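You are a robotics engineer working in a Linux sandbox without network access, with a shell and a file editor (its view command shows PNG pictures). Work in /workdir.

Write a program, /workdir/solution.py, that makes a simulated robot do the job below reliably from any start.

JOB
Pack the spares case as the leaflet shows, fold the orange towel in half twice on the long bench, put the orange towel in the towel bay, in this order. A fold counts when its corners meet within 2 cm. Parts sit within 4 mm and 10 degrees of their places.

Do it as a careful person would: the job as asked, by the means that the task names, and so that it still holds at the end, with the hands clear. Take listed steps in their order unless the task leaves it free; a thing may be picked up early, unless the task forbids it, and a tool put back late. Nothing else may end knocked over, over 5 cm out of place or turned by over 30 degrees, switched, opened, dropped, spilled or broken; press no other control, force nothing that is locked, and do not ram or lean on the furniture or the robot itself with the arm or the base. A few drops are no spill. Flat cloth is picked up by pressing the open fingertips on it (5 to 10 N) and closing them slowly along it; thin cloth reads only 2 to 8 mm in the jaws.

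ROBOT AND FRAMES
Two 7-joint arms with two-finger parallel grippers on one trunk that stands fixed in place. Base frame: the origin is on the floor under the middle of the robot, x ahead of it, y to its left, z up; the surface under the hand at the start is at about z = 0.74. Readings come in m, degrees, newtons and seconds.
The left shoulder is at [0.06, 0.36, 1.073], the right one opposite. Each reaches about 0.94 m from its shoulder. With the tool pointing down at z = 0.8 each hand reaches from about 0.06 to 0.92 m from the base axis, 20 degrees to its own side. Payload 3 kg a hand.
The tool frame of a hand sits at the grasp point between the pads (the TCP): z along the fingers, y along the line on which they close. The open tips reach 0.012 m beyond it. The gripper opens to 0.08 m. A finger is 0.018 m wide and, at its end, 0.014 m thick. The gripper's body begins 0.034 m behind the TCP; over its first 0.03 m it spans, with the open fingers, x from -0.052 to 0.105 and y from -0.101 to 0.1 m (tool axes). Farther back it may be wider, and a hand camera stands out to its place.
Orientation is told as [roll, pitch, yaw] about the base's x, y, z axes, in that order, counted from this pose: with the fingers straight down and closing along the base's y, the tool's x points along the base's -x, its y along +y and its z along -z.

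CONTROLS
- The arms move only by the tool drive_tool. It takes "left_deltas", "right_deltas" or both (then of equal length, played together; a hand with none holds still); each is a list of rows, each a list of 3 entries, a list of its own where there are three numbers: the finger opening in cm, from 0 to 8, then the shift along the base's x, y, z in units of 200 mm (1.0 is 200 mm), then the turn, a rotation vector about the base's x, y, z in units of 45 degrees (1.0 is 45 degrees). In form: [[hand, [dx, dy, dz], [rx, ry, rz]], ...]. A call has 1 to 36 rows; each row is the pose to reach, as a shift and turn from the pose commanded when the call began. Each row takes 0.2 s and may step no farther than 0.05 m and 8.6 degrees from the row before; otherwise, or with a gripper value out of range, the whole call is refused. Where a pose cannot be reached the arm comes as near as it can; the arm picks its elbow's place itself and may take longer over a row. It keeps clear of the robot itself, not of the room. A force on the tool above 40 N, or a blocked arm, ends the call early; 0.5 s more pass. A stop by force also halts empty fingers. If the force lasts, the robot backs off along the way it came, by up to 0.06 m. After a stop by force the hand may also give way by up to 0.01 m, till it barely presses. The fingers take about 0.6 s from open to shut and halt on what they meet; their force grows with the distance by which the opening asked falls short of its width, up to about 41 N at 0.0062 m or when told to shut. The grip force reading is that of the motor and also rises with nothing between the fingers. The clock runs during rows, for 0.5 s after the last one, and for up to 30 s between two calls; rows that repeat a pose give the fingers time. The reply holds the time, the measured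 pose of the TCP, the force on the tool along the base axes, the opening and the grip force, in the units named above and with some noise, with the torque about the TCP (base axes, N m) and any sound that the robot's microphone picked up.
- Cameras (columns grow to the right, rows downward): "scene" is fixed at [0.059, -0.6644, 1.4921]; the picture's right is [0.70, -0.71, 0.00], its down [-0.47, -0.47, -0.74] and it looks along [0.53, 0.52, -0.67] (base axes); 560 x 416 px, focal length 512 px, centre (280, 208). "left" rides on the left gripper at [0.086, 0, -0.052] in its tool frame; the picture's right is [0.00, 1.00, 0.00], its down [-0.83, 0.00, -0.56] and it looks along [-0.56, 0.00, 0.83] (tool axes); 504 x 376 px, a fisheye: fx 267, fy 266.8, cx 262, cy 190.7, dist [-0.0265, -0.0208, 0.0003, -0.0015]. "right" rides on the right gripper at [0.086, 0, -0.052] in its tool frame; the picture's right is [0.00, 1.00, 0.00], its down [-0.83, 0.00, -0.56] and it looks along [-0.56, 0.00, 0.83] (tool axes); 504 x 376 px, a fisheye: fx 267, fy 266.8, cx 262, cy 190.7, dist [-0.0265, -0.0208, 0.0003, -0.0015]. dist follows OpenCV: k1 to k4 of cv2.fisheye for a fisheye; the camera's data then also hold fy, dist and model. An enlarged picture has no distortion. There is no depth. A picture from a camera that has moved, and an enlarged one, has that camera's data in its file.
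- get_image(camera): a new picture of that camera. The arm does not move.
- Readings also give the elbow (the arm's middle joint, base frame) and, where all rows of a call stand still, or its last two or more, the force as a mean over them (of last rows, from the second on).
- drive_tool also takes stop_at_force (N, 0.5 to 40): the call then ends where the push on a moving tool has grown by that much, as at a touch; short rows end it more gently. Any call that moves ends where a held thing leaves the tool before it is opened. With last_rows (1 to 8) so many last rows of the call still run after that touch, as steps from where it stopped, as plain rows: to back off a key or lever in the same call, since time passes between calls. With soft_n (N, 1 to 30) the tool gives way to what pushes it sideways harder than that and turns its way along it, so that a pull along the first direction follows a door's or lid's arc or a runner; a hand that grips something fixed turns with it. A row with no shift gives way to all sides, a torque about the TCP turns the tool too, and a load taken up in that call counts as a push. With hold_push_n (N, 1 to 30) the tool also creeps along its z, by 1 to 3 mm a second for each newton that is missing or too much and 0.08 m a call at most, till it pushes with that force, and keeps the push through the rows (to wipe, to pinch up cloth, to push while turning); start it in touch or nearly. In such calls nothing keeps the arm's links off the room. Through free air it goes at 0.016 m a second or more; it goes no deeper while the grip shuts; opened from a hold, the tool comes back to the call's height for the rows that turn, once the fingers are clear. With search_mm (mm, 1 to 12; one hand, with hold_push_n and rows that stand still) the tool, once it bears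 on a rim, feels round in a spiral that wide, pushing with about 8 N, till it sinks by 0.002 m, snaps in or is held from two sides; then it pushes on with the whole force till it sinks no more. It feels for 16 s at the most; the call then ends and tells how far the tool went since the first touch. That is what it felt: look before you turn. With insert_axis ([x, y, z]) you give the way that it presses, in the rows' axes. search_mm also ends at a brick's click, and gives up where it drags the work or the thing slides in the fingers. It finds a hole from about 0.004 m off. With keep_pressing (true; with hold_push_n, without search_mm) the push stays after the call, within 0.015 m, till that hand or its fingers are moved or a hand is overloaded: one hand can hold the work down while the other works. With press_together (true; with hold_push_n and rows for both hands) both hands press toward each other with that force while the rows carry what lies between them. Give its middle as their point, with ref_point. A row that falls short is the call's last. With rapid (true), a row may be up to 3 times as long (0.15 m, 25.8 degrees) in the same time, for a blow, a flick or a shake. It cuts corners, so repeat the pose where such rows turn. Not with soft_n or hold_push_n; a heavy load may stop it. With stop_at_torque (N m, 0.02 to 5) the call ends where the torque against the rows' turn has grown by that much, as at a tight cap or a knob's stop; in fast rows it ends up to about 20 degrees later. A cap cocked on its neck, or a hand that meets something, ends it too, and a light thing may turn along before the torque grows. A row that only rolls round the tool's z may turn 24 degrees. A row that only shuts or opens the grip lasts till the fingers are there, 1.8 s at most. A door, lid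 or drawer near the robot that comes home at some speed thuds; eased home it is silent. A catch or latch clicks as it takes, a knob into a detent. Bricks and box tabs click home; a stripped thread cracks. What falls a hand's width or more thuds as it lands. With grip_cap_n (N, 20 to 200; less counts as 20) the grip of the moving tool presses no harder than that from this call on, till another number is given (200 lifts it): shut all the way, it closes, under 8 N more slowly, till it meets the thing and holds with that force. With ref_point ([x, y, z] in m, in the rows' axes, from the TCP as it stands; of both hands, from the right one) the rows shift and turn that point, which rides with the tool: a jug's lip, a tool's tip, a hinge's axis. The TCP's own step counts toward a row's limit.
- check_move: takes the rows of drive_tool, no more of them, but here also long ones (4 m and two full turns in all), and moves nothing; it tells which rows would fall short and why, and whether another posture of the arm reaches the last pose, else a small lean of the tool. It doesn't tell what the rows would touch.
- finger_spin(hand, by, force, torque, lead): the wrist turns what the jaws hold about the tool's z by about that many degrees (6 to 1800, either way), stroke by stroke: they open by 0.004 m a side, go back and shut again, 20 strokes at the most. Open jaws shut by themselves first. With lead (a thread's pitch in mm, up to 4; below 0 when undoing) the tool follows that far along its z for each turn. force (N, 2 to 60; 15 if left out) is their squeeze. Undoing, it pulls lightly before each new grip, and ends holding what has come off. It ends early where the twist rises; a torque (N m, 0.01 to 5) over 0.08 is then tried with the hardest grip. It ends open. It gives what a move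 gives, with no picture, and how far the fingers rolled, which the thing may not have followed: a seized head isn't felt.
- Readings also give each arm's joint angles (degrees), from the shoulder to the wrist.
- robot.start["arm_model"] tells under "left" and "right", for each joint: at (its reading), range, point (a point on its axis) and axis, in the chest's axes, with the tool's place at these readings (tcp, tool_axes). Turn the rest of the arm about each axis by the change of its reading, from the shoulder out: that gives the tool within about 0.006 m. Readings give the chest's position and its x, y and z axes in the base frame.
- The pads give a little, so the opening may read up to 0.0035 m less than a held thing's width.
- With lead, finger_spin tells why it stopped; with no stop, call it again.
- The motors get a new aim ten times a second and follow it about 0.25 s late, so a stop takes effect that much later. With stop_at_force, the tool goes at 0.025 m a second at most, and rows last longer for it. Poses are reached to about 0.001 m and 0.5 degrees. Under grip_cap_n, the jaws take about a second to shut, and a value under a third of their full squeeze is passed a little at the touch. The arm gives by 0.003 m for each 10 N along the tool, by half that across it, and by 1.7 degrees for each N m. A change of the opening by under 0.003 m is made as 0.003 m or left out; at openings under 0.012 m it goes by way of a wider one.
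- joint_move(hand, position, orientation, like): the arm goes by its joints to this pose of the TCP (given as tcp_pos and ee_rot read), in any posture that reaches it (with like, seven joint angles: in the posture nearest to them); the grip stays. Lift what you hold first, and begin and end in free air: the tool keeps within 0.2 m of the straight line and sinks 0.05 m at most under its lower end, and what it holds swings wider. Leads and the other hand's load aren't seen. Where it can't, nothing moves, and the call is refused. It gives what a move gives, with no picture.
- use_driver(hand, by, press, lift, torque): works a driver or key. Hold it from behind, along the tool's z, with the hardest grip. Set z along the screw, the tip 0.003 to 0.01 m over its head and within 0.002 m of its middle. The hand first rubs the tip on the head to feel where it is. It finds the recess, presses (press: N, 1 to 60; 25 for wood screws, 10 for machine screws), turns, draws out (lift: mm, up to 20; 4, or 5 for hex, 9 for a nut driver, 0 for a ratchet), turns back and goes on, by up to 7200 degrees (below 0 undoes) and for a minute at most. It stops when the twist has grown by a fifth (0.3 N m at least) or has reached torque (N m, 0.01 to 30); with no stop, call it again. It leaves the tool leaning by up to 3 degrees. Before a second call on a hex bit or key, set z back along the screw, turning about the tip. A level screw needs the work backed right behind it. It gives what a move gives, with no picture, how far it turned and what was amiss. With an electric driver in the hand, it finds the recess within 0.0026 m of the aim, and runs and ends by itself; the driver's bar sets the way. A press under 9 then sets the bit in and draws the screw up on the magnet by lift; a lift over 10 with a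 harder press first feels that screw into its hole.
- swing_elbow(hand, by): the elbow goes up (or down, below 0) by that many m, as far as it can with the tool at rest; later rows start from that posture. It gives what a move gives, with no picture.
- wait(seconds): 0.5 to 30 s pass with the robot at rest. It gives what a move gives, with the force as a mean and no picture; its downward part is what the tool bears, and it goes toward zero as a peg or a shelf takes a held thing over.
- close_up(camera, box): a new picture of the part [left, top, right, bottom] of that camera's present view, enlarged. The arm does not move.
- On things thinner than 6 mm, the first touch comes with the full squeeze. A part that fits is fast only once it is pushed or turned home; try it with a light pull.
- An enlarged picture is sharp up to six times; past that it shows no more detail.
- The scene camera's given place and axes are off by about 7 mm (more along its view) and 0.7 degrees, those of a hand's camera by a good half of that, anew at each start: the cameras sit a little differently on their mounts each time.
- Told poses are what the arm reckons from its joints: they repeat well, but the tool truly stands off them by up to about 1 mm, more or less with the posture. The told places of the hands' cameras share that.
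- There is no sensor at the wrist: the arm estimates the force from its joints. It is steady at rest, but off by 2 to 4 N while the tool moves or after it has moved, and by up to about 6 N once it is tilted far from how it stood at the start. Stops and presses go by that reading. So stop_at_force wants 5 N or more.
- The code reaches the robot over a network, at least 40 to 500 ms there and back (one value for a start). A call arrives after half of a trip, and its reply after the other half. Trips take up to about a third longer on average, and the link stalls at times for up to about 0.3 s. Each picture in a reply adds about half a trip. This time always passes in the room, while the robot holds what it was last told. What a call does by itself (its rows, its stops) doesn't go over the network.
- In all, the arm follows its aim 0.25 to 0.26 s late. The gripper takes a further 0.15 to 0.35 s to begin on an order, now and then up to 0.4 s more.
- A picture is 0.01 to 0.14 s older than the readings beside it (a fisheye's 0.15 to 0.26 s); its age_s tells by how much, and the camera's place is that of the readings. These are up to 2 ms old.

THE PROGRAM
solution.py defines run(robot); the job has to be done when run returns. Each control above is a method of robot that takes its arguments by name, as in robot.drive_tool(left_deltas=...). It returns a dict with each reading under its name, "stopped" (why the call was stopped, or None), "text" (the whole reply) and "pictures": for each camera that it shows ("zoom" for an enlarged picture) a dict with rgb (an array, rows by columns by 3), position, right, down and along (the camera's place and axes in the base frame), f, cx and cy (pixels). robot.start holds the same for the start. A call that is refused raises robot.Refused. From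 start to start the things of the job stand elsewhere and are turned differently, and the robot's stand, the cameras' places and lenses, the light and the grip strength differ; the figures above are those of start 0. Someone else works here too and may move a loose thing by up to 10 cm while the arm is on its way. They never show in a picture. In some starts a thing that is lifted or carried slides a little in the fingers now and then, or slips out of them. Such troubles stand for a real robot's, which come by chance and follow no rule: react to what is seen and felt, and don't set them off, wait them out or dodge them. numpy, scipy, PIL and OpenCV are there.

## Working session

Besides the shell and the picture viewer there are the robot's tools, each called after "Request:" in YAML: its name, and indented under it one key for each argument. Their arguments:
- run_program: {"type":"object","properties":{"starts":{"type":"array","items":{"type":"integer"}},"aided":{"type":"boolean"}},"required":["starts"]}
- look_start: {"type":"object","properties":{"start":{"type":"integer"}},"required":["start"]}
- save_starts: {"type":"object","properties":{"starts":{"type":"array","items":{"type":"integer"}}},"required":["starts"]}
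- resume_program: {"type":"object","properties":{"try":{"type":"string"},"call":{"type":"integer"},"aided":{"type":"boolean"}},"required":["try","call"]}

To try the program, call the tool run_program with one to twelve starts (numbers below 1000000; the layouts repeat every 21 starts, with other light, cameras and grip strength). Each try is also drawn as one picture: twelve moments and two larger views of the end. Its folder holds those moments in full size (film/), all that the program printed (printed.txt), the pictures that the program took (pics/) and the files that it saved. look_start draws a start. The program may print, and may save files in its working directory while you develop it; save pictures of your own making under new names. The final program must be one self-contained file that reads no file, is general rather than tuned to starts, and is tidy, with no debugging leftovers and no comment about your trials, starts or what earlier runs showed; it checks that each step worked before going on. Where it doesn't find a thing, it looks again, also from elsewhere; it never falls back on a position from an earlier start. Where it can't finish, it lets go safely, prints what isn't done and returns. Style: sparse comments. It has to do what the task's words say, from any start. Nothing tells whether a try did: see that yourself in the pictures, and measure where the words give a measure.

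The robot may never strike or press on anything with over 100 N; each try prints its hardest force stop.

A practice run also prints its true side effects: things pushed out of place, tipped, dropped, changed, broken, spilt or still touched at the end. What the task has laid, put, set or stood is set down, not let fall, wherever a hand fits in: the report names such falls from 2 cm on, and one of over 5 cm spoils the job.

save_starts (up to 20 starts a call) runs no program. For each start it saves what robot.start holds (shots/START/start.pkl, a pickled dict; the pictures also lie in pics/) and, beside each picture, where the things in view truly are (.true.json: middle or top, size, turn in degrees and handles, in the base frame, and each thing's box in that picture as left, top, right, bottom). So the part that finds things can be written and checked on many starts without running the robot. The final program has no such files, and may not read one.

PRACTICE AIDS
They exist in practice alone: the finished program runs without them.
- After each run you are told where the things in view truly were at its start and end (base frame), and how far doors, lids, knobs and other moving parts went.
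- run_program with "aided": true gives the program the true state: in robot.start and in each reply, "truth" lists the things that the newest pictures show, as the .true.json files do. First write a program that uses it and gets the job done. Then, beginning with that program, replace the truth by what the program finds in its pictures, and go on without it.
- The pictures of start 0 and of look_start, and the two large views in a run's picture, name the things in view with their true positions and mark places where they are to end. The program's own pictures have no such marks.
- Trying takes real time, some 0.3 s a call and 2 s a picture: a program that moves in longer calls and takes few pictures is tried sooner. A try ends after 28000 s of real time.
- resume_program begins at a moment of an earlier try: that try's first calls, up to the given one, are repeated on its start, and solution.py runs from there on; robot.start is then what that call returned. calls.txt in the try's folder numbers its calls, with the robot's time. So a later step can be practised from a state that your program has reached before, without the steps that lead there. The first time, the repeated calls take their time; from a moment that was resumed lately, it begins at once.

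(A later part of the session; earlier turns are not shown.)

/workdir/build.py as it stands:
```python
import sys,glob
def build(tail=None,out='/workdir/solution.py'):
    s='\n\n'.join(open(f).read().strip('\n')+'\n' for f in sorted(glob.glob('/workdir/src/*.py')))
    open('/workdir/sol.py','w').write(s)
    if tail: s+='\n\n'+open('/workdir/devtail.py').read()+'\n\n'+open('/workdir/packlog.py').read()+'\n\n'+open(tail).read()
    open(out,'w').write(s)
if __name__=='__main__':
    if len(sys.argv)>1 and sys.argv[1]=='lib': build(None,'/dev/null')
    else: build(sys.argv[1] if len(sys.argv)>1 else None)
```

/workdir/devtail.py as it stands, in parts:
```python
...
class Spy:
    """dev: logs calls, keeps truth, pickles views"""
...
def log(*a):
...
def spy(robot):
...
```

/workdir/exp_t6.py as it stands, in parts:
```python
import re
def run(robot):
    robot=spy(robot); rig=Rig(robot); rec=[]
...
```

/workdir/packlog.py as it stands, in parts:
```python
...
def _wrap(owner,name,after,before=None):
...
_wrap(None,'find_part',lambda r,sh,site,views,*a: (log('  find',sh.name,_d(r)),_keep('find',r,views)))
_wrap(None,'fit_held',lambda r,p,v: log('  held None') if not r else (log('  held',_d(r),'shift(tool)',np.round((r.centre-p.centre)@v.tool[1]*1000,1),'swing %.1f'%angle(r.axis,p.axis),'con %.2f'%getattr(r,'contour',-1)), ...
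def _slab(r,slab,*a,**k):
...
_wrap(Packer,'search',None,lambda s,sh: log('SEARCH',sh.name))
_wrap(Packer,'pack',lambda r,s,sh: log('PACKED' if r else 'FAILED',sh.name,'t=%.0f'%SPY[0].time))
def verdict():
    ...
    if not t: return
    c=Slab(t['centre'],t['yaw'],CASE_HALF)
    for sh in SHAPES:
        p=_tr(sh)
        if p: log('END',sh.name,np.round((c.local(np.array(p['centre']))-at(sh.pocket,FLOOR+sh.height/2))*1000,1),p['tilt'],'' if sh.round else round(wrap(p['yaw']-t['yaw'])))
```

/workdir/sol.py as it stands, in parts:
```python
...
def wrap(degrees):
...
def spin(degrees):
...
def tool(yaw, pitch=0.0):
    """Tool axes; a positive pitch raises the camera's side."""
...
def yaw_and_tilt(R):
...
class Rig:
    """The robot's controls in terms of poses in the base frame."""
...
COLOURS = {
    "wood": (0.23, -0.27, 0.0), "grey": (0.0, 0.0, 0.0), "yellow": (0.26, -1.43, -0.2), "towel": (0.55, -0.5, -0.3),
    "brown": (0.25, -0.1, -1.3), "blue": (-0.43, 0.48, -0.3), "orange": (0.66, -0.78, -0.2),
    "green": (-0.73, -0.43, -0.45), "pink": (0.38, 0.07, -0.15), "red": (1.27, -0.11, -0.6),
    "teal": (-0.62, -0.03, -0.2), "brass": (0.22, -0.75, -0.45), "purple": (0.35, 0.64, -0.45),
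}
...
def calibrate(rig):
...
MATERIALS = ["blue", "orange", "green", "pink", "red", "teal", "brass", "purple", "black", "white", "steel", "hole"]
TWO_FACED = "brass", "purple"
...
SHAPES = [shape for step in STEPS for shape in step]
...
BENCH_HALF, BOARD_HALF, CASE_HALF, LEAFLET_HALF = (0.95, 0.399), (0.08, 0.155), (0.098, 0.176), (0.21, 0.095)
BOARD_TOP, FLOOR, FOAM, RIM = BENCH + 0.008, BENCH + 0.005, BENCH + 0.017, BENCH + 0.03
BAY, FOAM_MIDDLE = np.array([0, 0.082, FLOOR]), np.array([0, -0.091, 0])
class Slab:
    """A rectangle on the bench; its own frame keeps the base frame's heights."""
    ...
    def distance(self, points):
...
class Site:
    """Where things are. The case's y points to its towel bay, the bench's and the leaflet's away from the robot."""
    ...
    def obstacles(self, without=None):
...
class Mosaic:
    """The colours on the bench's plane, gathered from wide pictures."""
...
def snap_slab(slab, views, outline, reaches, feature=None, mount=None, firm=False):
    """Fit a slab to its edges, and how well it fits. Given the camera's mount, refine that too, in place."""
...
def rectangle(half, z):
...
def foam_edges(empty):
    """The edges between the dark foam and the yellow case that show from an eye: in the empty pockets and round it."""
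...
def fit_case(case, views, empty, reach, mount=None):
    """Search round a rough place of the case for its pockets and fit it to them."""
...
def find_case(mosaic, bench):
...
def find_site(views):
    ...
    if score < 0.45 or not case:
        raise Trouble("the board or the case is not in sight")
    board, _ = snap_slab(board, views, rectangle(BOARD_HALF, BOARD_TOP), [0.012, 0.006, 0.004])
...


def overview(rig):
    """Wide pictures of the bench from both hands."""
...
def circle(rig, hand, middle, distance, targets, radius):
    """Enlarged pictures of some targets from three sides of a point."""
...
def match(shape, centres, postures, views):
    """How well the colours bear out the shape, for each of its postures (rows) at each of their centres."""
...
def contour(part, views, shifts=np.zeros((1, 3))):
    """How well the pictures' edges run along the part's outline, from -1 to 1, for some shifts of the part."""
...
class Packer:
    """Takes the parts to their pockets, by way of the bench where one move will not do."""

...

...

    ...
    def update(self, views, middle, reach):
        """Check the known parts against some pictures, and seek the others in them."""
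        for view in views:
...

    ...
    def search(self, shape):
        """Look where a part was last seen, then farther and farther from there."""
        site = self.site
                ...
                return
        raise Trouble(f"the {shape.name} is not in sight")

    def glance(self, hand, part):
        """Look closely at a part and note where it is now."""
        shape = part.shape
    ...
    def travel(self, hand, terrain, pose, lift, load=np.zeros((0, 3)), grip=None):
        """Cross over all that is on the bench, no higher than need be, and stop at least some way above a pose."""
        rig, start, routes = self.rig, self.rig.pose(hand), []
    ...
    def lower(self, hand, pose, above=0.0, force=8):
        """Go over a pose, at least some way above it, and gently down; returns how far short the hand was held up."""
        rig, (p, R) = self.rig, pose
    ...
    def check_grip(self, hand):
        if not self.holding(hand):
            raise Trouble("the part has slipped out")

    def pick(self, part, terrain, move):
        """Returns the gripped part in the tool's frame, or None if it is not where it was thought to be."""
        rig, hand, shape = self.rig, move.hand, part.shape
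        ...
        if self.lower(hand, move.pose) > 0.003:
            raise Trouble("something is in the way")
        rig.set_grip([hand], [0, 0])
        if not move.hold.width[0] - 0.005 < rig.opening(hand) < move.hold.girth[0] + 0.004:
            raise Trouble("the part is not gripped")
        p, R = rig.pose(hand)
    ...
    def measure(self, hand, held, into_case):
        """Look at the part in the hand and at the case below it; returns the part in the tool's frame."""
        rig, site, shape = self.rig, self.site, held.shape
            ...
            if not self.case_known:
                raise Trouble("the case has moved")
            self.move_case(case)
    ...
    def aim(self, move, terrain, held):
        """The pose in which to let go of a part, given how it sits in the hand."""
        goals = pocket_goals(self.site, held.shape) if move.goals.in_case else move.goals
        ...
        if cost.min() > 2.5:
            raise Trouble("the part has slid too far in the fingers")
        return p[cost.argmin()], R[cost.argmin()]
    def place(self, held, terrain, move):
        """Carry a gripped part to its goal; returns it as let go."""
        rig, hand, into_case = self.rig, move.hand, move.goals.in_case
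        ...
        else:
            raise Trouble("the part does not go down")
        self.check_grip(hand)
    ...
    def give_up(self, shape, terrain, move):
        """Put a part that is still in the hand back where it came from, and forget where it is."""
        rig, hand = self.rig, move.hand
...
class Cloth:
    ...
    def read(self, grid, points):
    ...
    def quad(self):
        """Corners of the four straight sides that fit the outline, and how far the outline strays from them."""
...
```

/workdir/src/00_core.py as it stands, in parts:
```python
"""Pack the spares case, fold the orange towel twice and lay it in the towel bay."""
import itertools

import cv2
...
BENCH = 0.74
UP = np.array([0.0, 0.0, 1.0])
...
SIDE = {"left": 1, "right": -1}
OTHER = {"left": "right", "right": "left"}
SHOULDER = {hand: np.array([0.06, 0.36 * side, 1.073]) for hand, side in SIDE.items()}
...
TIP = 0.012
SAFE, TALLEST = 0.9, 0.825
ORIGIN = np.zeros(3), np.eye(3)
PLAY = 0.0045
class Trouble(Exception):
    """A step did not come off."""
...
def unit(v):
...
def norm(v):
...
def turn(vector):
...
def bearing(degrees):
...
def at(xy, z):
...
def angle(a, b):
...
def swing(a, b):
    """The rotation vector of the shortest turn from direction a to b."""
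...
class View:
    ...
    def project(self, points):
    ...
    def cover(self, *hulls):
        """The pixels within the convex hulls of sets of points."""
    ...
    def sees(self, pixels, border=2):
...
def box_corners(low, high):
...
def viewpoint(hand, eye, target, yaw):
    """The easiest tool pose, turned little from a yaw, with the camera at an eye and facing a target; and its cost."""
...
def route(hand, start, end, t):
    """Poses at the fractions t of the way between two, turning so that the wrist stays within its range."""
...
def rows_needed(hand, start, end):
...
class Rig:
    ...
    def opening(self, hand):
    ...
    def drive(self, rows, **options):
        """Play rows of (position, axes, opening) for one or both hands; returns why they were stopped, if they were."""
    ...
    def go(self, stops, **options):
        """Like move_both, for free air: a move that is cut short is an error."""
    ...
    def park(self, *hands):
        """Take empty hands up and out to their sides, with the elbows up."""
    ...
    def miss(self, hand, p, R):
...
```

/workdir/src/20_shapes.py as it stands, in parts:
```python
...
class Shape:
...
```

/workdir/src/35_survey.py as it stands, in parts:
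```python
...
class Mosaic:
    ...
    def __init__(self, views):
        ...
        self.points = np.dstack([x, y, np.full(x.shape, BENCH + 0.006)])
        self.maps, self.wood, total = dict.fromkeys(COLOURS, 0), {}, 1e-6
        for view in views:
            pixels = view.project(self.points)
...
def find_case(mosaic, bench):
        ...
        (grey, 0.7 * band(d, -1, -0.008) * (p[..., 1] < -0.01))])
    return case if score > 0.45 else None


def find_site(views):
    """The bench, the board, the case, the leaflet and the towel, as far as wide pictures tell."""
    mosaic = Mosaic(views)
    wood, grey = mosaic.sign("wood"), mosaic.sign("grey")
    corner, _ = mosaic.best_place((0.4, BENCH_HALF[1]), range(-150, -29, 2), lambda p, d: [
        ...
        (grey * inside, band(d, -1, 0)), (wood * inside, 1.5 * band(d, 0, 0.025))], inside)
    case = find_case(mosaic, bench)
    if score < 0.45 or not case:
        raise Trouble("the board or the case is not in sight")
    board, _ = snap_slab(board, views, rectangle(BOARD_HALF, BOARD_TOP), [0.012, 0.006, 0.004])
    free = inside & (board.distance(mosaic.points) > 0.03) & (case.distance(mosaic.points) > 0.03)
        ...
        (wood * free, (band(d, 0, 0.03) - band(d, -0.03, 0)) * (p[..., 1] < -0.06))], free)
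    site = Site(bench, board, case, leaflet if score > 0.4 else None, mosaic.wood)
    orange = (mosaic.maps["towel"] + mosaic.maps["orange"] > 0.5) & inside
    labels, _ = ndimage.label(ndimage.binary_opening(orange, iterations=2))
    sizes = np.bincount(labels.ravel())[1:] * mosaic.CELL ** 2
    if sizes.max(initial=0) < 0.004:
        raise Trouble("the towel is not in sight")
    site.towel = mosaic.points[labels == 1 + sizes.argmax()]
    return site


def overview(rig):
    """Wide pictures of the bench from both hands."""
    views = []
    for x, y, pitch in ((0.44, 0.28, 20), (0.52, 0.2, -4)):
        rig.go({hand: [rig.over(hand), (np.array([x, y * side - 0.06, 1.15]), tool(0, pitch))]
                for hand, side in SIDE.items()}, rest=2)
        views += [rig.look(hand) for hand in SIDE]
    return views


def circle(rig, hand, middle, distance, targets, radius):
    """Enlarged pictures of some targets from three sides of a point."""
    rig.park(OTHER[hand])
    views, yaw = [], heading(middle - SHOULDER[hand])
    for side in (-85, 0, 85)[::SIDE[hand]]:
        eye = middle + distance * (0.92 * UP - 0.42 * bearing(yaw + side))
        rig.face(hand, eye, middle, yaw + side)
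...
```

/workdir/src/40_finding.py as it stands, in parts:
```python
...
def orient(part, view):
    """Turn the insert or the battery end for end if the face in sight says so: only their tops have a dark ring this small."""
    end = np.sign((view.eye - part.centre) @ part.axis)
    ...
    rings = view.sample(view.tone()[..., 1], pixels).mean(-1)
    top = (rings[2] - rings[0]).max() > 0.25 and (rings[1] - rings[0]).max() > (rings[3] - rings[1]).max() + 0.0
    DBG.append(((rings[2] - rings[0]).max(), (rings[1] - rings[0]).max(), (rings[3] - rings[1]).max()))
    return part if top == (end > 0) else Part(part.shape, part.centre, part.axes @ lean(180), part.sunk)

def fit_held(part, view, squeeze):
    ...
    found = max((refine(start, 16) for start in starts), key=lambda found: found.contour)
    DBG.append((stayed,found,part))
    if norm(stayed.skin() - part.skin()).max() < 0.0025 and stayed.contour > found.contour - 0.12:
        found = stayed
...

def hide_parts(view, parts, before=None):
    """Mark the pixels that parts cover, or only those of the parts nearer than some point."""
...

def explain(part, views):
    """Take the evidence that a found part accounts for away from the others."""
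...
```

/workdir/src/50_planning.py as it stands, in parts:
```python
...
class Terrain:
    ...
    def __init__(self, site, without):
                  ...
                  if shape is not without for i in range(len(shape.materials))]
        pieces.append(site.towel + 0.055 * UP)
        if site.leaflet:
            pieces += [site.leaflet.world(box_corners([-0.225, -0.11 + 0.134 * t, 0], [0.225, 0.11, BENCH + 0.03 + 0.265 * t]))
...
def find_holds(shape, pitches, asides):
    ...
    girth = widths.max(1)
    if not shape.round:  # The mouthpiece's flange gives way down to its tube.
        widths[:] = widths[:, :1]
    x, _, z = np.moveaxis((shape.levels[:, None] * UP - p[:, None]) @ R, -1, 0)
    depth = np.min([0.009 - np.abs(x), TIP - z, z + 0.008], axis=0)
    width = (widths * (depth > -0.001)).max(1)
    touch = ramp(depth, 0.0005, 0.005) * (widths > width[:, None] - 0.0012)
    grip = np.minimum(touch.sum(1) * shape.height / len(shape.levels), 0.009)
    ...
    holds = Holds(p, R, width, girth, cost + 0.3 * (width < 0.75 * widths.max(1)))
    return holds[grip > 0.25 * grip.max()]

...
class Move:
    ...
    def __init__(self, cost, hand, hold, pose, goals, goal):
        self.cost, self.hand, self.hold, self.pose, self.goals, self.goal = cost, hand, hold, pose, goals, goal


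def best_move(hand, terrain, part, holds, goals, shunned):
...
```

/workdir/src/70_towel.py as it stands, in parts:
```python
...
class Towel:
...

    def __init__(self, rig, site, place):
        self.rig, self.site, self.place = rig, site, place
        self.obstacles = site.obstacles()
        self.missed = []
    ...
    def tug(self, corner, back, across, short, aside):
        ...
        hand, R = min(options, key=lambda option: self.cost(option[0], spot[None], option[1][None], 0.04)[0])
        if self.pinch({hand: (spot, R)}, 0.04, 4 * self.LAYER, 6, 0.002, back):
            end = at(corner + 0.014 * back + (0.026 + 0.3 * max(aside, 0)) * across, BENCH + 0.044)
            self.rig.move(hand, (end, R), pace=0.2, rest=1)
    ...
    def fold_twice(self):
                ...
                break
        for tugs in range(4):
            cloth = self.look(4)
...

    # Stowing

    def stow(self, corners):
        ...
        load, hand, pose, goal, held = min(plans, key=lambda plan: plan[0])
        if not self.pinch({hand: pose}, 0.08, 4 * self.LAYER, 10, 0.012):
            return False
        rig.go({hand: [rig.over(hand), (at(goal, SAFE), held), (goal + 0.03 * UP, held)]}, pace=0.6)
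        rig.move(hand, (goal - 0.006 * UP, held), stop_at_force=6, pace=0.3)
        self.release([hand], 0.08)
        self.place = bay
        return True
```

View /workdir/tmp/o.png

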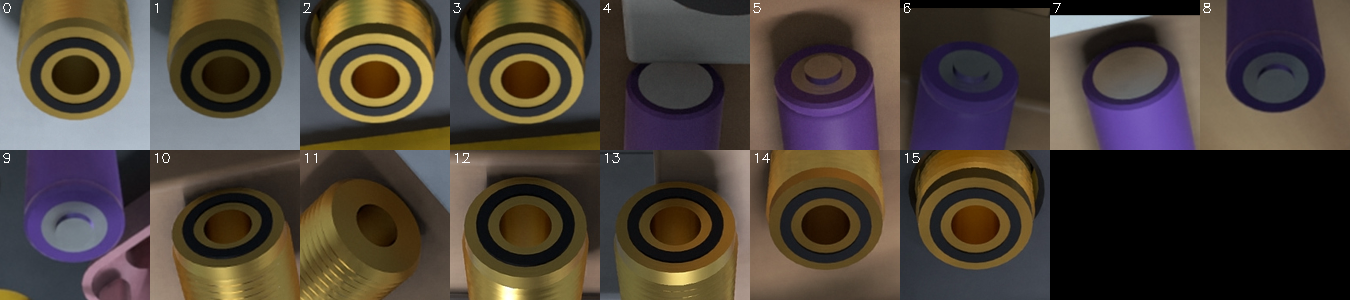

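```bash
cd /workdir; python3 - <<'E'
s=open('src/40_finding.py').read()
s=s.replace("""    top = (rings[2] - rings[0]).max() > 0.25 and (rings[1] - rings[0]).max() > (rings[3] - rings[1]).max() + 0.0
    DBG.append(((rings[2] - rings[0]).max(), (rings[1] - rings[0]).max(), (rings[3] - rings[1]).max()))
""","""    top = (rings[1] - rings[0]).max() + (rings[2] - rings[0]).max() - (rings[3] - rings[1]).max() > 0.55
""")
s=s.replace('''"""Turn the insert or the battery end for end if the face in sight says so: only their tops have a dark ring this small."""''','''"""Turn the insert or the battery end for end if the face in sight says so: on their tops the metal ends 6 mm out."""''')
s=s.replace("    DBG.append((stayed,found,part))\n","").replace("DBG=[]\n\n\n","")
open('src/40_finding.py','w').write(s)

s=open('src/50_planning.py').read()
s=s.replace("""    if not shape.round:  # The mouthpiece's flange gives way down to its tube.
        widths[:] = widths[:, :1]
""","")
s=s.replace("(widths > width[:, None] - 0.0012)","(widths > width[:, None] - (0.007 if shape.soft else 0.0012))")
s=s.replace("return holds[grip > 0.25 * grip.max()]","return holds[grip > (0.5 if shape.soft else 0.25) * grip.max()]")
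s=s.replace("""        pieces.append(site.towel + 0.055 * UP)
""","""        part = site.parts[without]
        if len(site.towel):
            on_top = norm((site.towel - part.centre)[:, :2]).min() < 0.03
            pieces.append(site.towel * [1, 1, 0] + (part.bottom() - 0.008 if on_top else BENCH + 0.06) * UP)
""")
open('src/50_planning.py','w').write(s)
E
cat > src/55_packing.py <<'E'
# ---------------------------------------------------------------- packing the case

class Packer:
    """Takes the parts to their pockets, by way of the bench where one move will not do."""

    def __init__(self, rig, site):
        self.rig, self.site = rig, site
        self.packed, self.shunned, self.doubted = set(), [], []
        self.last_seen, self.case_known = {}, False

    # Keeping track of the parts and the case

    def note(self, shape, part):
        site = self.site
        self.packed.discard(shape)
        if not part:
            self.last_seen[shape] = site.parts.pop(shape).centre if shape in site.parts else self.last_seen.get(shape)
            return
        seat = site.seat(shape)
        askew = 0 if shape.round else 90 - abs(90 - angle(part.axes[:, 0], seat.axes[:, 0]))
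        if norm(part.centre - seat.centre) < 0.005 and max(part.tilt(), askew) < 7:
            self.packed.add(shape)
        site.parts[shape] = part

    def update(self, views, middle, reach):
        """Check the known parts against some pictures, and seek the others in them."""
        for view in views:
            weigh(view, self.site)
        for a, b in itertools.combinations(self.doubted, 2):
            if a.shape is b.shape and norm(a.centre - b.centre) < 0.015:
                explain(a, views)
        for shape in sorted(SHAPES, key=lambda shape: (shape not in self.packed, MATERIALS.index(shape.key))):
            part = self.site.parts.get(shape)
            if part and shape not in self.packed and sum(view.sees(view.project(part.skin())).all() for view in views) > 1:
                part = confirm(part, self.site, views)
                self.note(shape, part)
            if not part:
                part = find_part(shape, self.site, views, middle, reach)
                self.note(shape, part)
            if part:
                explain(part, views)

    def survey(self):
        rig, site = self.rig, self.site
        middle = at(site.board.centre, BENCH + 0.02) + 0.04 * site.bench.axes[:, 0]
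        views = circle(rig, "left", middle, 0.4, [middle + k * 0.11 * site.board.axes[:, 1] for k in (-1, 1)], 0.2)
        site.board, _ = snap_slab(site.board, views, rectangle(BOARD_HALF, BOARD_TOP), [0.008, 0.004, 0.002, 0.0015],
                                  mount=rig.mount["left"])
        self.update(views, site.board.centre, 0.36)

    def survey_case(self):
        """Find the case's exact place; returns the pictures of it."""
        rig, site = self.rig, self.site
        for attempt in range(3):
            if attempt:
                rig.park(*SIDE)
                self.move_case(find_case(Mosaic(overview(rig)), site.bench) or site.case)
            middle = at(site.case.world(FOAM_MIDDLE), FOAM)
            views = circle(rig, "right", middle, 0.3, [middle], 0.13)
            mount = rig.mount["right"].copy()
            case, support = fit_case(site.case, [masked(view, site.parts.values()) for view in views], self.unpacked(), 0.03,
                                     None if self.packed else mount)
            if support > 0.35:
                rig.mount["right"], self.case_known = mount, True
                self.move_case(case)
                return views
        raise Trouble("the case is not in sight")

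    def unpacked(self):
        return [shape for shape in SHAPES if shape not in self.packed]

    def move_case(self, case):
        old, self.site.case = self.site.case, case
        for shape, part in self.site.parts.items():
            if old.distance(part.centre) < 0:
                self.site.parts[shape] = part.carried((old.centre, old.axes), (case.centre, case.axes))

    def search(self, shape):
        """Look where a part was last seen, then farther and farther from there."""
        site = self.site
        last = self.last_seen.get(shape)
        last = at(site.board.centre if last is None else last, BENCH + 0.02)
        places = [at(site.bench.world([x, y, 0]), BENCH + 0.02) for x in np.arange(-0.82, 0.2, 0.25) for y in (-0.29, -0.05)]
        for place in [last] + sorted(places, key=lambda place: norm(place - last)):
            hand = "left" if place[1] > 0 else "right"
            if norm((place - SHOULDER[hand])[:2]) < 0.9:
                self.update(circle(self.rig, hand, place, 0.33, [place], 0.17), place, 0.24)
            if shape in site.parts:
                return
        self.doubted.clear()
        raise Trouble(f"the {shape.name} is not in sight")

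    def glance(self, hand, part):
        """Look closely at a part and note where it is now."""
        shape = part.shape
        view = self.rig.look(hand, part.centre, shape.height / 2 + 0.025)
        weigh(view, self.site)
        view = masked(view, self.site.parts.values(), part)
        found = confirm(part, self.site, [view]) or find_part(shape, self.site, [view], part.centre, 0.05)
        if found:
            found = orient(found, view)
        else:
            self.doubted.append(part)
        self.note(shape, found)
        return found

    def examine(self, part, ways):
        """Glance at a part along the easiest of some ways."""
        eyes = part.centre + 0.24 * unit(ways)
        hand, eye = min(itertools.product(SIDE, eyes), key=lambda option: viewpoint(*option, part.centre, 0)[1])
        self.rig.park(OTHER[hand])
        self.rig.face(hand, eye, part.centre)
        return self.glance(hand, part)

    def inspect(self):
        """Look at all the pockets again, and closely at those in doubt."""
        site, views = self.site, self.survey_case()
        for view in views:
            weigh(view, site)
        for shape in [shape for shape in SHAPES if shape in self.packed]:
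            seat = site.seat(shape)
            self.note(shape, confirm(seat, site, [masked(view, site.parts.values(), seat) for view in views]))
            for yaw in (180, 90, 270):
                if shape not in self.packed:
                    self.examine(seat, [UP + 0.4 * bearing(yaw + by) for by in (0, -40, 40)])

    # Moving

    def travel(self, hand, terrain, pose, lift, load=np.zeros((0, 3)), grip=None):
        """Cross over all that is on the bench, no higher than need be, and stop at least some way above a pose."""
        rig, bench, start, routes = self.rig, self.site.bench, self.rig.pose(hand), []
        points = np.r_[terrain.SKIN + 0.06 * terrain.WAYS, load]
        (middle,), (turned,) = route(hand, start, pose, [0.5])
        for pull in (0, 0.1, 0.2):
            stops = [start, (middle - pull * bench.axes[:, 1], turned), pose]
            p, R = (np.concatenate(stack) for stack in zip(*[route(hand, *leg, np.linspace(0, 1, 20))
                                                            for leg in zip(stops, stops[1:])]))
            height = 0.025 - terrain.headroom(points @ R.transpose(0, 2, 1) + p[:, None] * [1, 1, 0])[:, 1].min()
            routes.append((height + pull * (0.4 if bench.distance(stops[1][0]) < -0.1 else 9), height, stops))
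        _, height, (start, middle, end) = min(routes, key=lambda option: option[0])
        hover = max(pose[0][2] + lift, TALLEST - (points @ pose[1][2]).min())
        if start[0][2] < height - 0.01:
            self.rise(hand, height - start[0][2])
            if len(load):
                self.check_grip(hand)
        stops = [(at(middle[0], max(height, (start[0][2] + hover) / 2)), middle[1]), (at(end[0], max(height, hover)), end[1])]
        stops += [(at(end[0], hover), end[1])] * int(height > hover + 0.02)
        rig.go({hand: stops}, grip=grip, rest=1)

    def lower(self, hand, pose, above=0.0, force=8):
        """Go over a pose, at least some way above it, and gently down; returns how far short the hand was held up."""
        rig, (p, R) = self.rig, pose
        for _ in range(2):
            start = rig.pose(hand)
            top = max(start[0][2] - p[2], above)
            over = at(start[0], p[2] + top), start[1]
            count = int(rows_needed(hand, over, (p + top * UP, R))) + 1
            poses = [over, *zip(*route(hand, over, (p + top * UP, R), np.arange(1, count + 1) / count))]
            heights = np.r_[np.arange(top - 0.005, 0.008, -0.005), np.arange(min(top, 0.008) - 0.002, 0, -0.002), 0]
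            poses += [(p + height * UP, R) for height in heights]
            if not rig.drive({hand: [(*stop, rig.asked[hand]) for stop in poses]}, stop_at_force=force):
                return 0.0
            above = 0.0
        return rig.pose(hand)[0][2] - p[2]

    def feel_in(self, hand, pose):
        """Feel round the rim of a pocket till the part sinks; returns how far short of its pose the hand stays."""
        self.rig.set_grip([hand], [0] * 3, hold_push_n=6, search_mm=4, insert_axis=[0, 0, -1])
        return self.rig.pose(hand)[0][2] - pose[0][2]

    def rise(self, hand, by):
        p, R = self.rig.pose(hand)
        self.rig.move(hand, (p + min(by, 0.012) * UP, R), (p + by * UP, R), rest=1)

    def holding(self, hand):
        return self.rig.asked[hand] == 0 and self.rig.opening(hand) > 0.003

    def check_grip(self, hand):
        if not self.holding(hand):
            raise Trouble("the part has slipped out")

    def pick(self, part, terrain, move):
        """Returns the gripped part in the tool's frame, or None if it is not where it was thought to be."""
        rig, hand, shape = self.rig, move.hand, part.shape
        rig.park(OTHER[hand])
        self.travel(hand, terrain, move.pose, 0.06, grip=move.girth + 2 * PLAY)
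        found = self.glance(hand, part)
        if not found or shape in self.packed or norm(found.centre - part.centre) > 0.006 or angle(found.axis, part.axis) > 12:
            return None
        change = turn(swing(part.axis, found.axis)) if shape.round else found.axes @ part.axes.T
        move.pose = found.centre + change @ (move.pose[0] - part.centre), change @ move.pose[1]
        if self.lower(hand, move.pose) > 0.003:
            raise Trouble("something is in the way")
        rig.set_grip([hand], [0, 0])
        if not (0.5 * move.width if shape.soft else move.width - 0.005) < rig.opening(hand) < move.girth + 0.004:
            self.doubted.append(found)
            raise Trouble("the part is not gripped")
        p, R = rig.pose(hand)
        return Part(shape, (found.centre - p) @ R * [1, 0, 1], move.hold.R[0].T)

    def measure(self, move, held):
        """Look at the part in the hand and at the case below it; returns the part in the tool's frame."""
        rig, site, hand, shape = self.rig, self.site, move.hand, held.shape
        self.check_grip(hand)
        pose = rig.pose(hand)
        expected = held.carried(ORIGIN, pose)
        view = masked(rig.look(hand, expected.centre, shape.height / 2 + 0.018), site.parts.values(), expected)
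        part = fit_held(expected, view, min((rig.opening(hand) + 0.0012) / move.width, 1) if shape.soft else 1)
        if not move.goals.in_case:
            change = turn(swing(expected.axis, part.axis)) if part and angle(expected.axis, part.axis) > 8 else np.eye(3)
            return expected.carried(pose, (pose[0], change @ pose[1])).carried(pose, ORIGIN)
        part = part or expected
        view = masked(rig.look(hand, at(site.seat(shape).centre, FOAM), 0.075), [part, *site.parts.values()])
        case, support = snap_slab(site.case, [view], foam_edges(self.unpacked()), [0.003, 0.002, 0.0015], yellowness, firm=True)
        self.case_known = support > 0.22
        if not self.case_known:
            raise Trouble("the case has moved")
        self.move_case(case)
        return part.carried(pose, ORIGIN)

    def aim(self, move, terrain, held):
        """The pose in which to let go of a part, given how it sits in the hand."""
        goals = pocket_goals(self.site, held.shape) if move.goals.in_case else move.goals
        hold = Holds(held.local(np.zeros((1, 3))), held.axes.T[None], move.hold.width, move.hold.girth, 0)
        p, R = (stack[0] for stack in hold.poses(goals.centres, goals.axes))
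        cost = goals.costs(move.hand, terrain, hold, lenient=True)[0]
        cost += 0.02 * angle(R[..., 0], move.goal[1][:, 0]) + 10 * norm((p - move.goal[0])[:, :2])
        if cost.min() > move.cost + 2.5:
            raise Trouble("the part has slid too far in the fingers")
        return p[cost.argmin()], R[cost.argmin()]

    def place(self, held, terrain, move):
        """Carry a gripped part to its goal; returns it as let go."""
        rig, hand, into_case = self.rig, move.hand, move.goals.in_case

        def gap():
            return (FOAM if into_case else BENCH) + 0.006 - held.carried(ORIGIN, move.goal).bottom()

        self.travel(hand, terrain, move.goal, 0.03, held.skin())
        for _ in range(3):
            self.check_grip(hand)
            self.lower(hand, (move.goal[0] + gap() * UP, move.goal[1]))
            held = self.measure(move, held)
            p, R = move.goal = self.aim(move, terrain, held)
            if into_case:
                if self.lower(hand, move.goal, gap() - 0.002, 6) < 0.003 or self.feel_in(hand, move.goal) < 0.003:
                    break
            elif self.lower(hand, (p - 0.003 * UP, R), gap(), 6) < 0.014:
                break
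        else:
            raise Trouble("the part does not go down")
        self.check_grip(hand)
        part = held.carried(ORIGIN, rig.pose(hand))
        rig.set_grip([hand], [move.girth + 2 * move.goals.play] * 2)
        self.rise(hand, 0.065)
        return self.site.seat(part.shape) if into_case else part.moved(np.r_[0, 0, BENCH - part.bottom(), 0, 0, 0])

    def give_up(self, shape, terrain, move):
        """Put a part that is still in the hand back where it came from, and forget where it is."""
        rig, hand = self.rig, move.hand
        if self.holding(hand) and rig.miss(hand, *move.pose) > 0.005:
            try:
                self.travel(hand, terrain, move.pose, 0.03, box_corners([-0.02] * 3, [0.02, 0.02, 0.06]))
            except Trouble:
                move.pose = at(rig.pose(hand)[0], BENCH + TIP), rig.pose(hand)[1]
            if self.holding(hand):
                self.lower(hand, move.pose, force=6)
        self.note(shape, None)
        if rig.asked[hand] == 0:
            self.last_seen[shape] = rig.pose(hand)[0]
            rig.set_grip([hand], [move.girth + 2 * PLAY] * 2)
        self.rise(hand, 0.08)
        self.shunned.append(move.pose)

    def transfer(self, part):
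        shape, terrain = part.shape, Terrain(self.site, part.shape)
        move = plan_move(self.site, terrain, part, self.shunned)
        if not move:
            self.doubted.append(part)
            return self.note(shape, None)
        try:
            held = self.pick(part, terrain, move)
            if held:
                del self.site.parts[shape]
                part = self.site.parts[shape] = self.place(held, terrain, move)
                if move.goals.in_case:
                    self.glance(move.hand, part)
        except Trouble:
            self.give_up(shape, terrain, move)

    def pack(self, shape):
        for _ in range(10):
            if not self.case_known:
                self.survey_case()
            if shape not in self.site.parts:
                self.search(shape)
            if shape in self.packed:
                return
            part = self.site.parts[shape]
            if shape.key in TWO_FACED and 50 < part.tilt() < 130:
                part = self.examine(part, [UP + end * part.axis for end in (1, -1)])
            if part:
                self.transfer(part)

    def pack_all(self):
        """Go through the leaflet's steps, then again for whatever a last look finds amiss."""
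        for _ in range(3):
            for shape in self.unpacked():
                try:
                    self.pack(shape)
                except Trouble as trouble:
                    print(trouble)
                    self.rig.park(*SIDE)
            self.inspect()
            if not self.unpacked():
                return
E
python3 - <<'E'
s=open('/workdir/src/40_finding.py').read()
a=s.index('def hide_parts'); b=s.index('def explain')
s=s[:a]+'''def masked(view, parts, target=None):
    """A view without the pixels that parts cover; given a target, only the other parts before it count."""
    view = copy.copy(view)
    for part in parts:
        if not target or (part.shape is not target.shape
                          and norm((part.centre - view.eye)[:2]) < norm((target.centre - view.eye)[:2])):
            rings = part.shape.rings * 1.06
            view.hidden = view.hidden | view.cover(*[part.world(rings[i:i + 2].reshape(-1, 3)) for i in range(len(rings) - 1)])
    return view


'''+s[b:]
open('/workdir/src/40_finding.py','w').write(s)
s=open('/workdir/src/00_core.py').read()
s=s.replace("import itertools\n","import copy\nimport itertools\n",1)
open('/workdir/src/00_core.py','w').write(s)
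s=open('/workdir/src/50_planning.py').read()
s=s.replace("""self.goals, self.goal = cost, hand, hold, pose, goals, goal
""","""self.goals, self.goal = cost, hand, hold, pose, goals, goal
        self.width, self.girth = hold.width[0], hold.girth[0]
""")
open('/workdir/src/50_planning.py','w').write(s)
E
cd /workdir; python3 build.py lib; cat tmp/p1.py
```

```text
import sys; sys.path.insert(0,'/workdir')
from dv import *
from sol import *
import time
F=pickle.load(open('tmp/found.pkl','rb')); S=pickle.load(open('tmp/sites.pkl','rb')); tot=0; N=0
for s in ([int(a) for a in sys.argv[1:]] or LAYOUTS):
    site=S[s][1]; site.parts={sh:Part(sh,*F[s][sh.name]) for sh in SHAPES}; line=[]; t=time.time()
    for sh in SHAPES:
        w=sh.name.split()[-1][:4] if sh.key!='orange' else 'seal'; w+=':'
        for k in range(4):
            part=site.parts[sh]
            if sh.key=='blue' and part.tilt()>90: part=Part(sh,part.centre,part.axes@lean(180))
            m=plan_move(site,Terrain(site,sh),part,[]); N+=1
            if not m: w+='NONE(%.0f)<<<'%part.tilt(); site.parts[sh]=site.seat(sh); break
            new=part.carried(m.pose,m.goal); site.parts[sh]=new; done=site.case.distance(new.centre)<0
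            phi=angle(m.hold.R[0][:,2],-UP)*np.sign(m.hold.R[0][2,0])
            w+='%s%+.0f/%.2f'%(m.hand[0].upper(),phi,m.cost%1 if 0 else m.cost)+('d%d'%round((new.bottom()-FLOOR)*1000) if done and new.bottom()>FLOOR+.001 else '')+('' if done else '>')
            if len(sys.argv)>1: print(sh.name,m.hand,np.round(m.hold.p[0]*1000+[0,0,sh.height*500]),np.round(m.pose[0],3),round(yaw_and_tilt(m.pose[1])[0]),np.round(m.goal[0],3),round(yaw_and_tilt(m.goal[1])[0]), round(wrap(yaw_and_tilt(m.goal[1])[0]-site.case.yaw)))
            if done: site.parts[sh]=site.seat(sh); break
        line.append(w)
    print(s,' '.join(line),'%.1fs'%(time.time()-t))
print(N)
```

```bash
cd /workdir; python3 - <<'E'
s=open('src/35_survey.py').read()
old=s[s.index("    site = Site(bench, board, case, leaflet if score"):s.index("def circle(")]
new='''    site = Site(bench, board, case, leaflet if score > 0.4 else None, mosaic.wood)
    site.towel = find_towel(mosaic, bench)
    return site


def overview(rig, aside=0.0):
    """Wide pictures of the bench from both hands."""
    views = []
    for x, y, pitch in ((0.44, 0.28, 20), (0.52, 0.2, -4)):
        rig.go({hand: [rig.over(hand), (np.array([x, y * side - 0.06 + aside, 1.15]), tool(0, pitch))]
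                for hand, side in SIDE.items()}, rest=2)
        views += [rig.look(hand) for hand in SIDE]
    return views


def look_round(rig, find):
    """Find something in wide pictures, taking them from other places if need be."""
    for aside in (0, 0.1, -0.1):
        try:
            return find(Mosaic(overview(rig, aside)))
        except Trouble as trouble:
            last = trouble
    raise last


'''
s=s.replace(old,new)
s=s.replace('''    return case if score > 0.45 else None


def find_site(views):
    """The bench, the board, the case, the leaflet and the towel, as far as wide pictures tell."""
    mosaic = Mosaic(views)
''','''    if score < 0.45:
        raise Trouble("the case is not in sight")
    return case


def find_towel(mosaic, bench):
    orange = (mosaic.maps["towel"] + mosaic.maps["orange"] > 0.5) & (bench.distance(mosaic.points) < 0)
    labels, _ = ndimage.label(ndimage.binary_opening(orange, iterations=2))
    sizes = np.bincount(labels.ravel())[1:] * mosaic.CELL ** 2
    if sizes.max(initial=0) < 0.004:
        raise Trouble("the towel is not in sight")
    return mosaic.points[labels == 1 + sizes.argmax()]


def find_site(mosaic):
    """The bench, the board, the case, the leaflet and the towel, as far as wide pictures tell."""
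    views = mosaic.views
''')
s=s.replace('''    case = find_case(mosaic, bench)
    if score < 0.45 or not case:
        raise Trouble("the board or the case is not in sight")
''','''    if score < 0.45:
        raise Trouble("the board is not in sight")
    case = find_case(mosaic, bench)
''')
s=s.replace('''        self.maps, self.wood, total = dict.fromkeys(COLOURS, 0), {}, 1e-6
''','''        self.views, self.maps, self.wood, total = views, dict.fromkeys(COLOURS, 0), {}, 1e-6
''')
open('src/35_survey.py','w').write(s)

s=open('src/55_packing.py').read()
s=s.replace("self.move_case(find_case(Mosaic(overview(rig)), site.bench) or site.case)","self.move_case(look_round(rig, lambda mosaic: find_case(mosaic, site.bench)))")
s=s.replace('''        else:
            raise Trouble("the part does not go down")
''','''        else:
            self.case_known = not into_case
            raise Trouble("the part does not go down")
''')
open('src/55_packing.py','w').write(s)

s=open('src/70_towel.py').read()
s=s.replace('''    def __init__(self, rig, site, place):
        self.rig, self.site, self.place = rig, site, place
''','''    def __init__(self, rig, site):
        self.rig, self.site, self.place = rig, site, site.towel.mean(0)
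''')
s=s.replace('''        if self.pinch({hand: (spot, R)}, 0.04, 4 * self.LAYER, 6, 0.002, back):
''','''        clear = self.cost(hand, spot[None], R[None], 0.04)[0] < 1
        if clear and self.pinch({hand: (spot, R)}, 0.04, 4 * self.LAYER, 6, 0.002, back):
''')
a=s.index("        for tugs in range(4):"); b=s.index("    # Stowing")
s=s[:a]+'''        return self.square_up()

    def square_up(self):
        """Returns the picture of the twice folded towel once its tips meet, or None."""
        for tugs in range(4):
            cloth = self.look(4)
            gap = self.gap(cloth)
            if gap < 0.014 + 0.0015 * tugs:
                return cloth
            if gap > 0.048 or tugs == 3:
                return None
            self.tug(*self.top_corner(cloth))

'''+s[b:]
s=s.replace('''        self.release([hand], 0.08)
        self.place = bay
        return True''','''        self.release([hand], 0.08)
        change = spin(yaw_and_tilt(held)[0] - yaw_and_tilt(pose[1])[0])
        self.place, self.open_side, self.open_end = bay, change @ self.open_side, change @ self.open_end

    def in_bay(self, cloth):
        return (np.abs(self.site.case.local(cloth.outline) - BAY)[:, :2] < [0.096, 0.092]).all()

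    def put_away(self, cloth):
        """Whether the folded towel has come to lie in its bay, still folded."""
        self.obstacles = self.site.obstacles()
        for _ in range(4):
            self.stow(cloth.quad()[0])
            cloth = self.square_up()
            if not cloth or self.in_bay(cloth):
                return bool(cloth)
        return False''')
s=s.replace('''        if not self.pinch({hand: pose}, 0.08, 4 * self.LAYER, 10, 0.012):
            return False
''','''        if not self.pinch({hand: pose}, 0.08, 4 * self.LAYER, 10, 0.012):
            return
''')
open('src/70_towel.py','w').write(s)
E
cat > src/90_job.py <<'E'
# ---------------------------------------------------------------- the job

def clear_hands(rig):
    """Set down whatever a hand still holds, and take both hands away."""
    for hand in SIDE:
        if rig.asked[hand] == 0:
            p, R = rig.pose(hand)
            if rig.opening(hand) > 0.002:
                rig.move(hand, (at(p, BENCH + 0.025), R), stop_at_force=8)
            rig.set_grip([hand], [min(rig.opening(hand) + 0.03, 0.08)] * 3)
    rig.park(*SIDE)


def fold_and_stow(rig, site, packer):
    towel = Towel(rig, site)
    for _ in range(6):
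        try:
            cloth = towel.fold_twice()
            if cloth:
                packer.survey_case()
                if towel.put_away(cloth):
                    site.towel = np.zeros((0, 3))
                    return True
        except Trouble as trouble:
            print(f"Starting on the towel again: {trouble}.")
            clear_hands(rig)
            towel.place = look_round(rig, lambda mosaic: find_towel(mosaic, site.bench)).mean(0)
    return False


def run(robot):
    rig, parts, stowed = Rig(robot), SHAPES, False
    try:
        calibrate(rig)
        site = look_round(rig, find_site)
        packer = Packer(rig, site)
        packer.survey()
        parts = packer.pack_all()
        stowed = fold_and_stow(rig, site, packer)
        packer.inspect()
        parts = packer.unpacked() and packer.pack_all()
    except (Trouble, robot.Refused) as trouble:
        print(f"Stopped: {trouble}.")
    try:
        clear_hands(rig)
    except (Trouble, robot.Refused) as trouble:
        print(f"The hands may not be clear: {trouble}.")
    undone = [f"packing the {shape.name}" for shape in parts] + ["folding and stowing the towel"] * (not stowed)
    print("Not done: " + ", ".join(undone) + "." if undone else "Done.")
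E
python3 - <<'E'
s=open('/workdir/src/55_packing.py').read()
s=s.replace('''then again for whatever a last look finds amiss."""''','''then again for whatever a last look finds amiss; returns what is left."""''')
s=s.replace('''            if not self.unpacked():
                return
''','''            if not self.unpacked():
                break
        return self.unpacked()
''').replace("                    print(trouble)\n","                    print(f\"Passing over a part for now: {trouble}.\")\n")
open('/workdir/src/55_packing.py','w').write(s)
s=open('/workdir/packlog.py').read()
s=s.replace("lambda r,p,v: log('  held None')","lambda r,p,v,k: log('  held None')").replace("'con %.2f'%getattr(r,'contour',-1)),","'con %.2f'%contour(r,[v])[0]),")
s=s.replace("_wrap(Packer,'pack',lambda r,s,sh: log('PACKED' if r else 'FAILED',sh.name,'t=%.0f'%SPY[0].time))","""_wrap(Packer,'pack',lambda r,s,sh: log('PACKED' if sh in s.packed else 'FAILED',sh.name,'t=%.0f'%SPY[0].time))
_wrap(Packer,'feel_in',lambda r,s,h,pose: log('  FEEL left %.1f'%(r*1000),np.round((s.rig.pose(h)[0]-pose[0])*1000,1),s.rig.now[h+'_wrist_force'],s.rig.now['stopped'],[l for l in s.rig.now['text'].split('\\n') if not re.match(r'(left|right|time|chest)[_ ]',l)]))
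_wrap(Packer,'inspect',lambda r,s: (log('INSPECTED',[x.name for x in s.unpacked()],'t=%.0f'%SPY[0].time),verdict()),lambda s: log('INSPECT'))
_wrap(None,'orient',lambda r,p,v: r is not p and log('  FLIPPED',p.shape.name))
def _tc():
    t=SPY[0].T.get('orange towel')
    if not t: return ''
    C=np.array(t['own_corners']); D=np.sort(norm(C[:,None,:2]-C[:,:2])[np.triu_indices(4,1)])*1000
    return 'TRUE d %s z %s'%(np.round(D).astype(int),np.round((C[:,2]-BENCH)*1000).astype(int))
def _lk(c,s,layers=1):
    q,stray=c.quad(); log('LOOK',layers,'t=%.0f'%SPY[0].time,np.round(c.centre[:2],3),'sides',np.round(norm(q-np.roll(q,1,0))*1000).astype(int),'stray %.0f'%(stray*1000),_tc())
_wrap(Towel,'look',_lk)
_wrap(Towel,'pinch',lambda r,s,poses,*a,**k: log('  pinch',r,[(h[0],np.round(poses[h][0][:2],3).tolist(),s.rig.opening(h)) for h in poses]))
for _n in ('lay','fold_once','fold_again','is_strip','spread_by_edge','spread_by_tip','in_bay','put_away','stow'): _wrap(Towel,_n,lambda r,*a,_n=_n: log(' ',_n,r))
_wrap(Towel,'gap',lambda r,s,c: log('  gap %.1f'%(r*1000),np.round(np.array(s.top_corner(c)[3:])*1000,1) if r<1 else ''))
_wrap(Towel,'fold_twice',lambda r,s: log('FOLDED' if r else 'FOLD FAILED','t=%.0f'%SPY[0].time))""")
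s="import re\n"+s
s=s.replace("""        if p: log('END',sh.name,np.round((c.local(np.array(p['centre']))-at(sh.pocket,FLOOR+sh.height/2))*1000,1),p['tilt'],'' if sh.round else round(wrap(p['yaw']-t['yaw'])))""","""        if p: out.append('%s %.1f/%d'%(sh.name.split()[0][:4]+sh.name.split()[-1][:2],norm(c.local(np.array(p['centre']))-at(sh.pocket,FLOOR+sh.height/2))*1000,p['tilt']))
    log('END',*out)""").replace("    c=Slab(t['centre'],t['yaw'],CASE_HALF)\n","    c=Slab(t['centre'],t['yaw'],CASE_HALF); out=[]\n")
open('/workdir/packlog.py','w').write(s)
E
cat > exp_full.py <<'E'
_run=run
LIMIT=1700
_get=Spy.__getattr__
def _limited(s,name):
    if s.time>LIMIT: raise SystemExit('dev limit')
    return _get(s,name)
Spy.__getattr__=_limited
def run(robot):
    robot=spy(robot)
    try: _run(robot)
    finally: verdict(); log('END towel',_tc(),'t',robot.time,'real',time.time()-T0)
E
python3 build.py lib; python3 tmp/p1.py
```

```text
0 spoo:R+0/0.53d8 seal:R+70/1.39>R+0/0.00 pot:R+12/0.52d8 mout:R+70/1.13>R+0/0.15 beac:R-12/0.64 bott:R-24/0.53 inse:R+0/0.18d6 stop:R+0/0.02 nipp:R-12/0.66 batt:R-12/0.11 5.8s
1 spoo:R+0/0.55d8 seal:L-90/0.20>L-40/0.18>R+0/0.00 pot:R+0/0.41d8 mout:R+0/0.14 beac:R+0/0.00 bott:L+90/0.19>L+70/0.16>R+0/0.00 inse:L+55/0.44>R+0/0.18d6 stop:L-75/0.19>L-40/0.31>R+0/0.02 nipp:R+0/0.30 batt:R-24/0.23 12.1s
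3 spoo:R+0/0.54d8 seal:R+24/0.27 pot:R+35/0.91d8 mout:L+90/1.28>L+70/1.06>R+0/0.06 beac:R-24/0.22 bott:R+0/0.00 inse:R+55/0.38>R+0/0.18d6 stop:R-12/0.30d6 nipp:L+0/0.03>R+0/0.31 batt:R-12/0.10 4.2s
4 spoo:R-12/0.62d8 seal:R+35/0.56 pot:R-24/0.53d6 mout:L+0/0.05>R+0/0.12 beac:R+0/0.00 bott:R+35/1.14 inse:R+0/0.18d6 stop:L-125/0.76>L-40/0.30>R+0/0.02 nipp:R+35/1.00d6 batt:R-24/0.22 4.1s
5 spoo:R+0/0.53d8 seal:R+0/0.00 pot:R-12/0.50d8 mout:R-24/0.31d3 beac:R-12/0.17 bott:R-24/0.20 inse:R+55/0.43>R+0/0.18d6 stop:R+0/0.01 nipp:R+0/0.30 batt:L+70/0.34>R+0/0.00 5.5s
6 spoo:R+24/0.83d8 seal:R+0/0.00 pot:R+0/0.41d8 mout:L+70/0.98>R+0/0.05 beac:R-24/0.20 bott:R-24/0.21 inse:L-30/0.32>R+0/0.18d6 stop:R+0/0.03 nipp:R+0/0.30 batt:R+0/0.00 4.1s
7 spoo:R+0/0.53d8 seal:R-12/0.12 pot:L+0/0.04>R+0/0.41d8 mout:R+0/0.04 beac:R+35/0.36 bott:R-12/0.10 inse:R+0/0.22d6 stop:R-12/0.22d3 nipp:R-24/0.73 batt:R+35/0.44 4.0s
8 spoo:R+24/1.06d8 seal:R+0/0.00 pot:R+0/0.45d8 mout:R-12/0.59 beac:R-12/0.10 bott:R+0/0.00 inse:R+0/0.18d6 stop:R+0/0.02 nipp:R+0/0.30 batt:R+0/0.00 3.8s
9 spoo:R+0/0.54d8 seal:R+0/0.00 pot:R+12/0.52d8 mout:L+90/1.29>R+70/1.08>R+0/0.17 beac:R+35/0.39 bott:L+0/0.03>R+0/0.00 inse:R+24/0.54d6 stop:R+24/0.36d3 nipp:R-40/0.95>R+0/0.30 batt:L+0/0.03>R+0/0.00 5.8s
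10 spoo:R+0/0.54d8 seal:R+70/0.61>R+0/0.00 pot:R+0/0.41d8 mout:L+90/1.27>L+70/1.06>R+0/0.02 beac:R+0/0.00 bott:L+70/0.14>R+0/0.00 inse:R+0/0.22d6 stop:R+0/0.01 nipp:R+0/0.30 batt:L+90/0.53>L+70/0.44>R+0/0.00 8.4s
11 spoo:R+0/0.53d8 seal:R+0/0.09 pot:R-12/0.51d8 mout:R+0/0.07 beac:R+70/0.23>R+0/0.00 bott:R+0/0.00 inse:L+90/0.12>R+55/0.51>R+0/0.18d6 stop:R+0/0.01 nipp:R+0/0.30 batt:R-24/0.27 5.8s
12 spoo:R+0/0.60d8 seal:R+0/0.01 pot:R+0/0.44d8 mout:R+0/0.02 beac:R+70/0.53>R+0/0.00 bott:R+0/0.00 inse:R+0/0.18d6 stop:R-24/0.30d3 nipp:L-90/0.53>L-40/0.91>R+0/0.30 batt:R-40/0.41>R+0/0.00 8.2s
13 spoo:R+0/0.54d8 seal:R+0/0.06 pot:R+0/0.48d8 mout:R+0/0.06 beac:R-24/0.23 bott:R-24/0.62 inse:L+0/0.04>R+0/0.19d6 stop:R-35/0.14>R+0/0.01 nipp:R+90/0.58>R+55/0.80>R+0/0.30 batt:R-24/0.30 6.2s
14 spoo:R+0/0.53d8 seal:R+0/0.00 pot:R+0/0.42d8 mout:R+0/0.08 beac:R+0/0.00 bott:R+0/0.00 inse:R+0/0.18d6 stop:R+90/0.22>R+55/0.17>R+0/0.02 nipp:R+0/0.30 batt:R+0/0.00 6.0s
15 spoo:R+0/0.55d8 seal:R+55/0.15>R+12/0.11 pot:R-24/0.58d6 mout:R+0/0.43 beac:R+35/0.36 bott:R+0/0.00 inse:R+0/0.18d6 stop:R+0/0.01 nipp:R+0/0.30 batt:R+0/0.00 4.8s
16 spoo:R+0/0.53d8 seal:R+0/0.00 pot:R+0/0.45d8 mout:R+0/0.02 beac:L+70/0.22>R+0/0.00 bott:R+0/0.00 inse:R-35/0.44>R+0/0.18d6 stop:L-35/0.19>R+0/0.01 nipp:R+0/0.30 batt:R+0/0.00 4.8s
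17 spoo:R+0/0.53d8 seal:R+0/0.00 pot:R+0/0.41d8 mout:L+30/0.31>R+0/0.04 beac:R+0/0.00 bott:R-12/0.10 inse:L+90/0.13>L+55/0.51>R+0/0.29d6 stop:R+0/0.14 nipp:R+0/0.33 batt:L+70/0.35>R+0/0.01 6.3s
18 spoo:R+24/0.58d8 seal:R+0/0.01 pot:R+0/0.42d8 mout:R-12/0.25d3 beac:R-12/0.10 bott:R-24/0.23 inse:L-35/0.58>R+0/0.30d6 stop:R+0/0.02 nipp:R-12/0.50 batt:R+0/0.00 4.1s
19 spoo:R+0/0.53d8 seal:R+0/0.00 pot:R-12/0.46d8 mout:R+0/0.04 beac:R-12/0.20 bott:R+0/0.00 inse:L+55/0.47>R+0/0.21d6 stop:R+0/0.06 nipp:L-90/0.60>R-40/0.92>R+0/0.30 batt:R+0/0.09 5.2s
20 spoo:R+0/0.53d8 seal:L-35/0.17>R+0/0.00 pot:R+0/0.41d8 mout:R+24/0.32d3 beac:R+0/0.02 bott:R+0/0.02 inse:R-12/0.38d8 stop:L-125/1.39>L-40/0.31>R-12/0.19 nipp:R-12/0.44 batt:R+12/0.11 6.3s
260
```

```bash
cd /workdir; cat > exp_f1.py <<'E'
exec(open('/workdir/exp_full.py').read())
_aim=Packer.aim; _OFF={'seal pot':[.0025,.001,0],'mouthpiece':[.002,-.002,0],'torch battery':[-.001,.003,0]}
def _aim2(s,move,terrain,held):
    p,R=_aim(s,move,terrain,held)
    if move.goals.in_case and held.shape.name in _OFF: log('  OFFSET'); p=p+_OFF.pop(held.shape.name)
    return p,R
Packer.aim=_aim2
E
python3 build.py exp_f1.py; python3 -c "import ast;ast.parse(open('solution.py').read())"
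```

```text
(no output)
```

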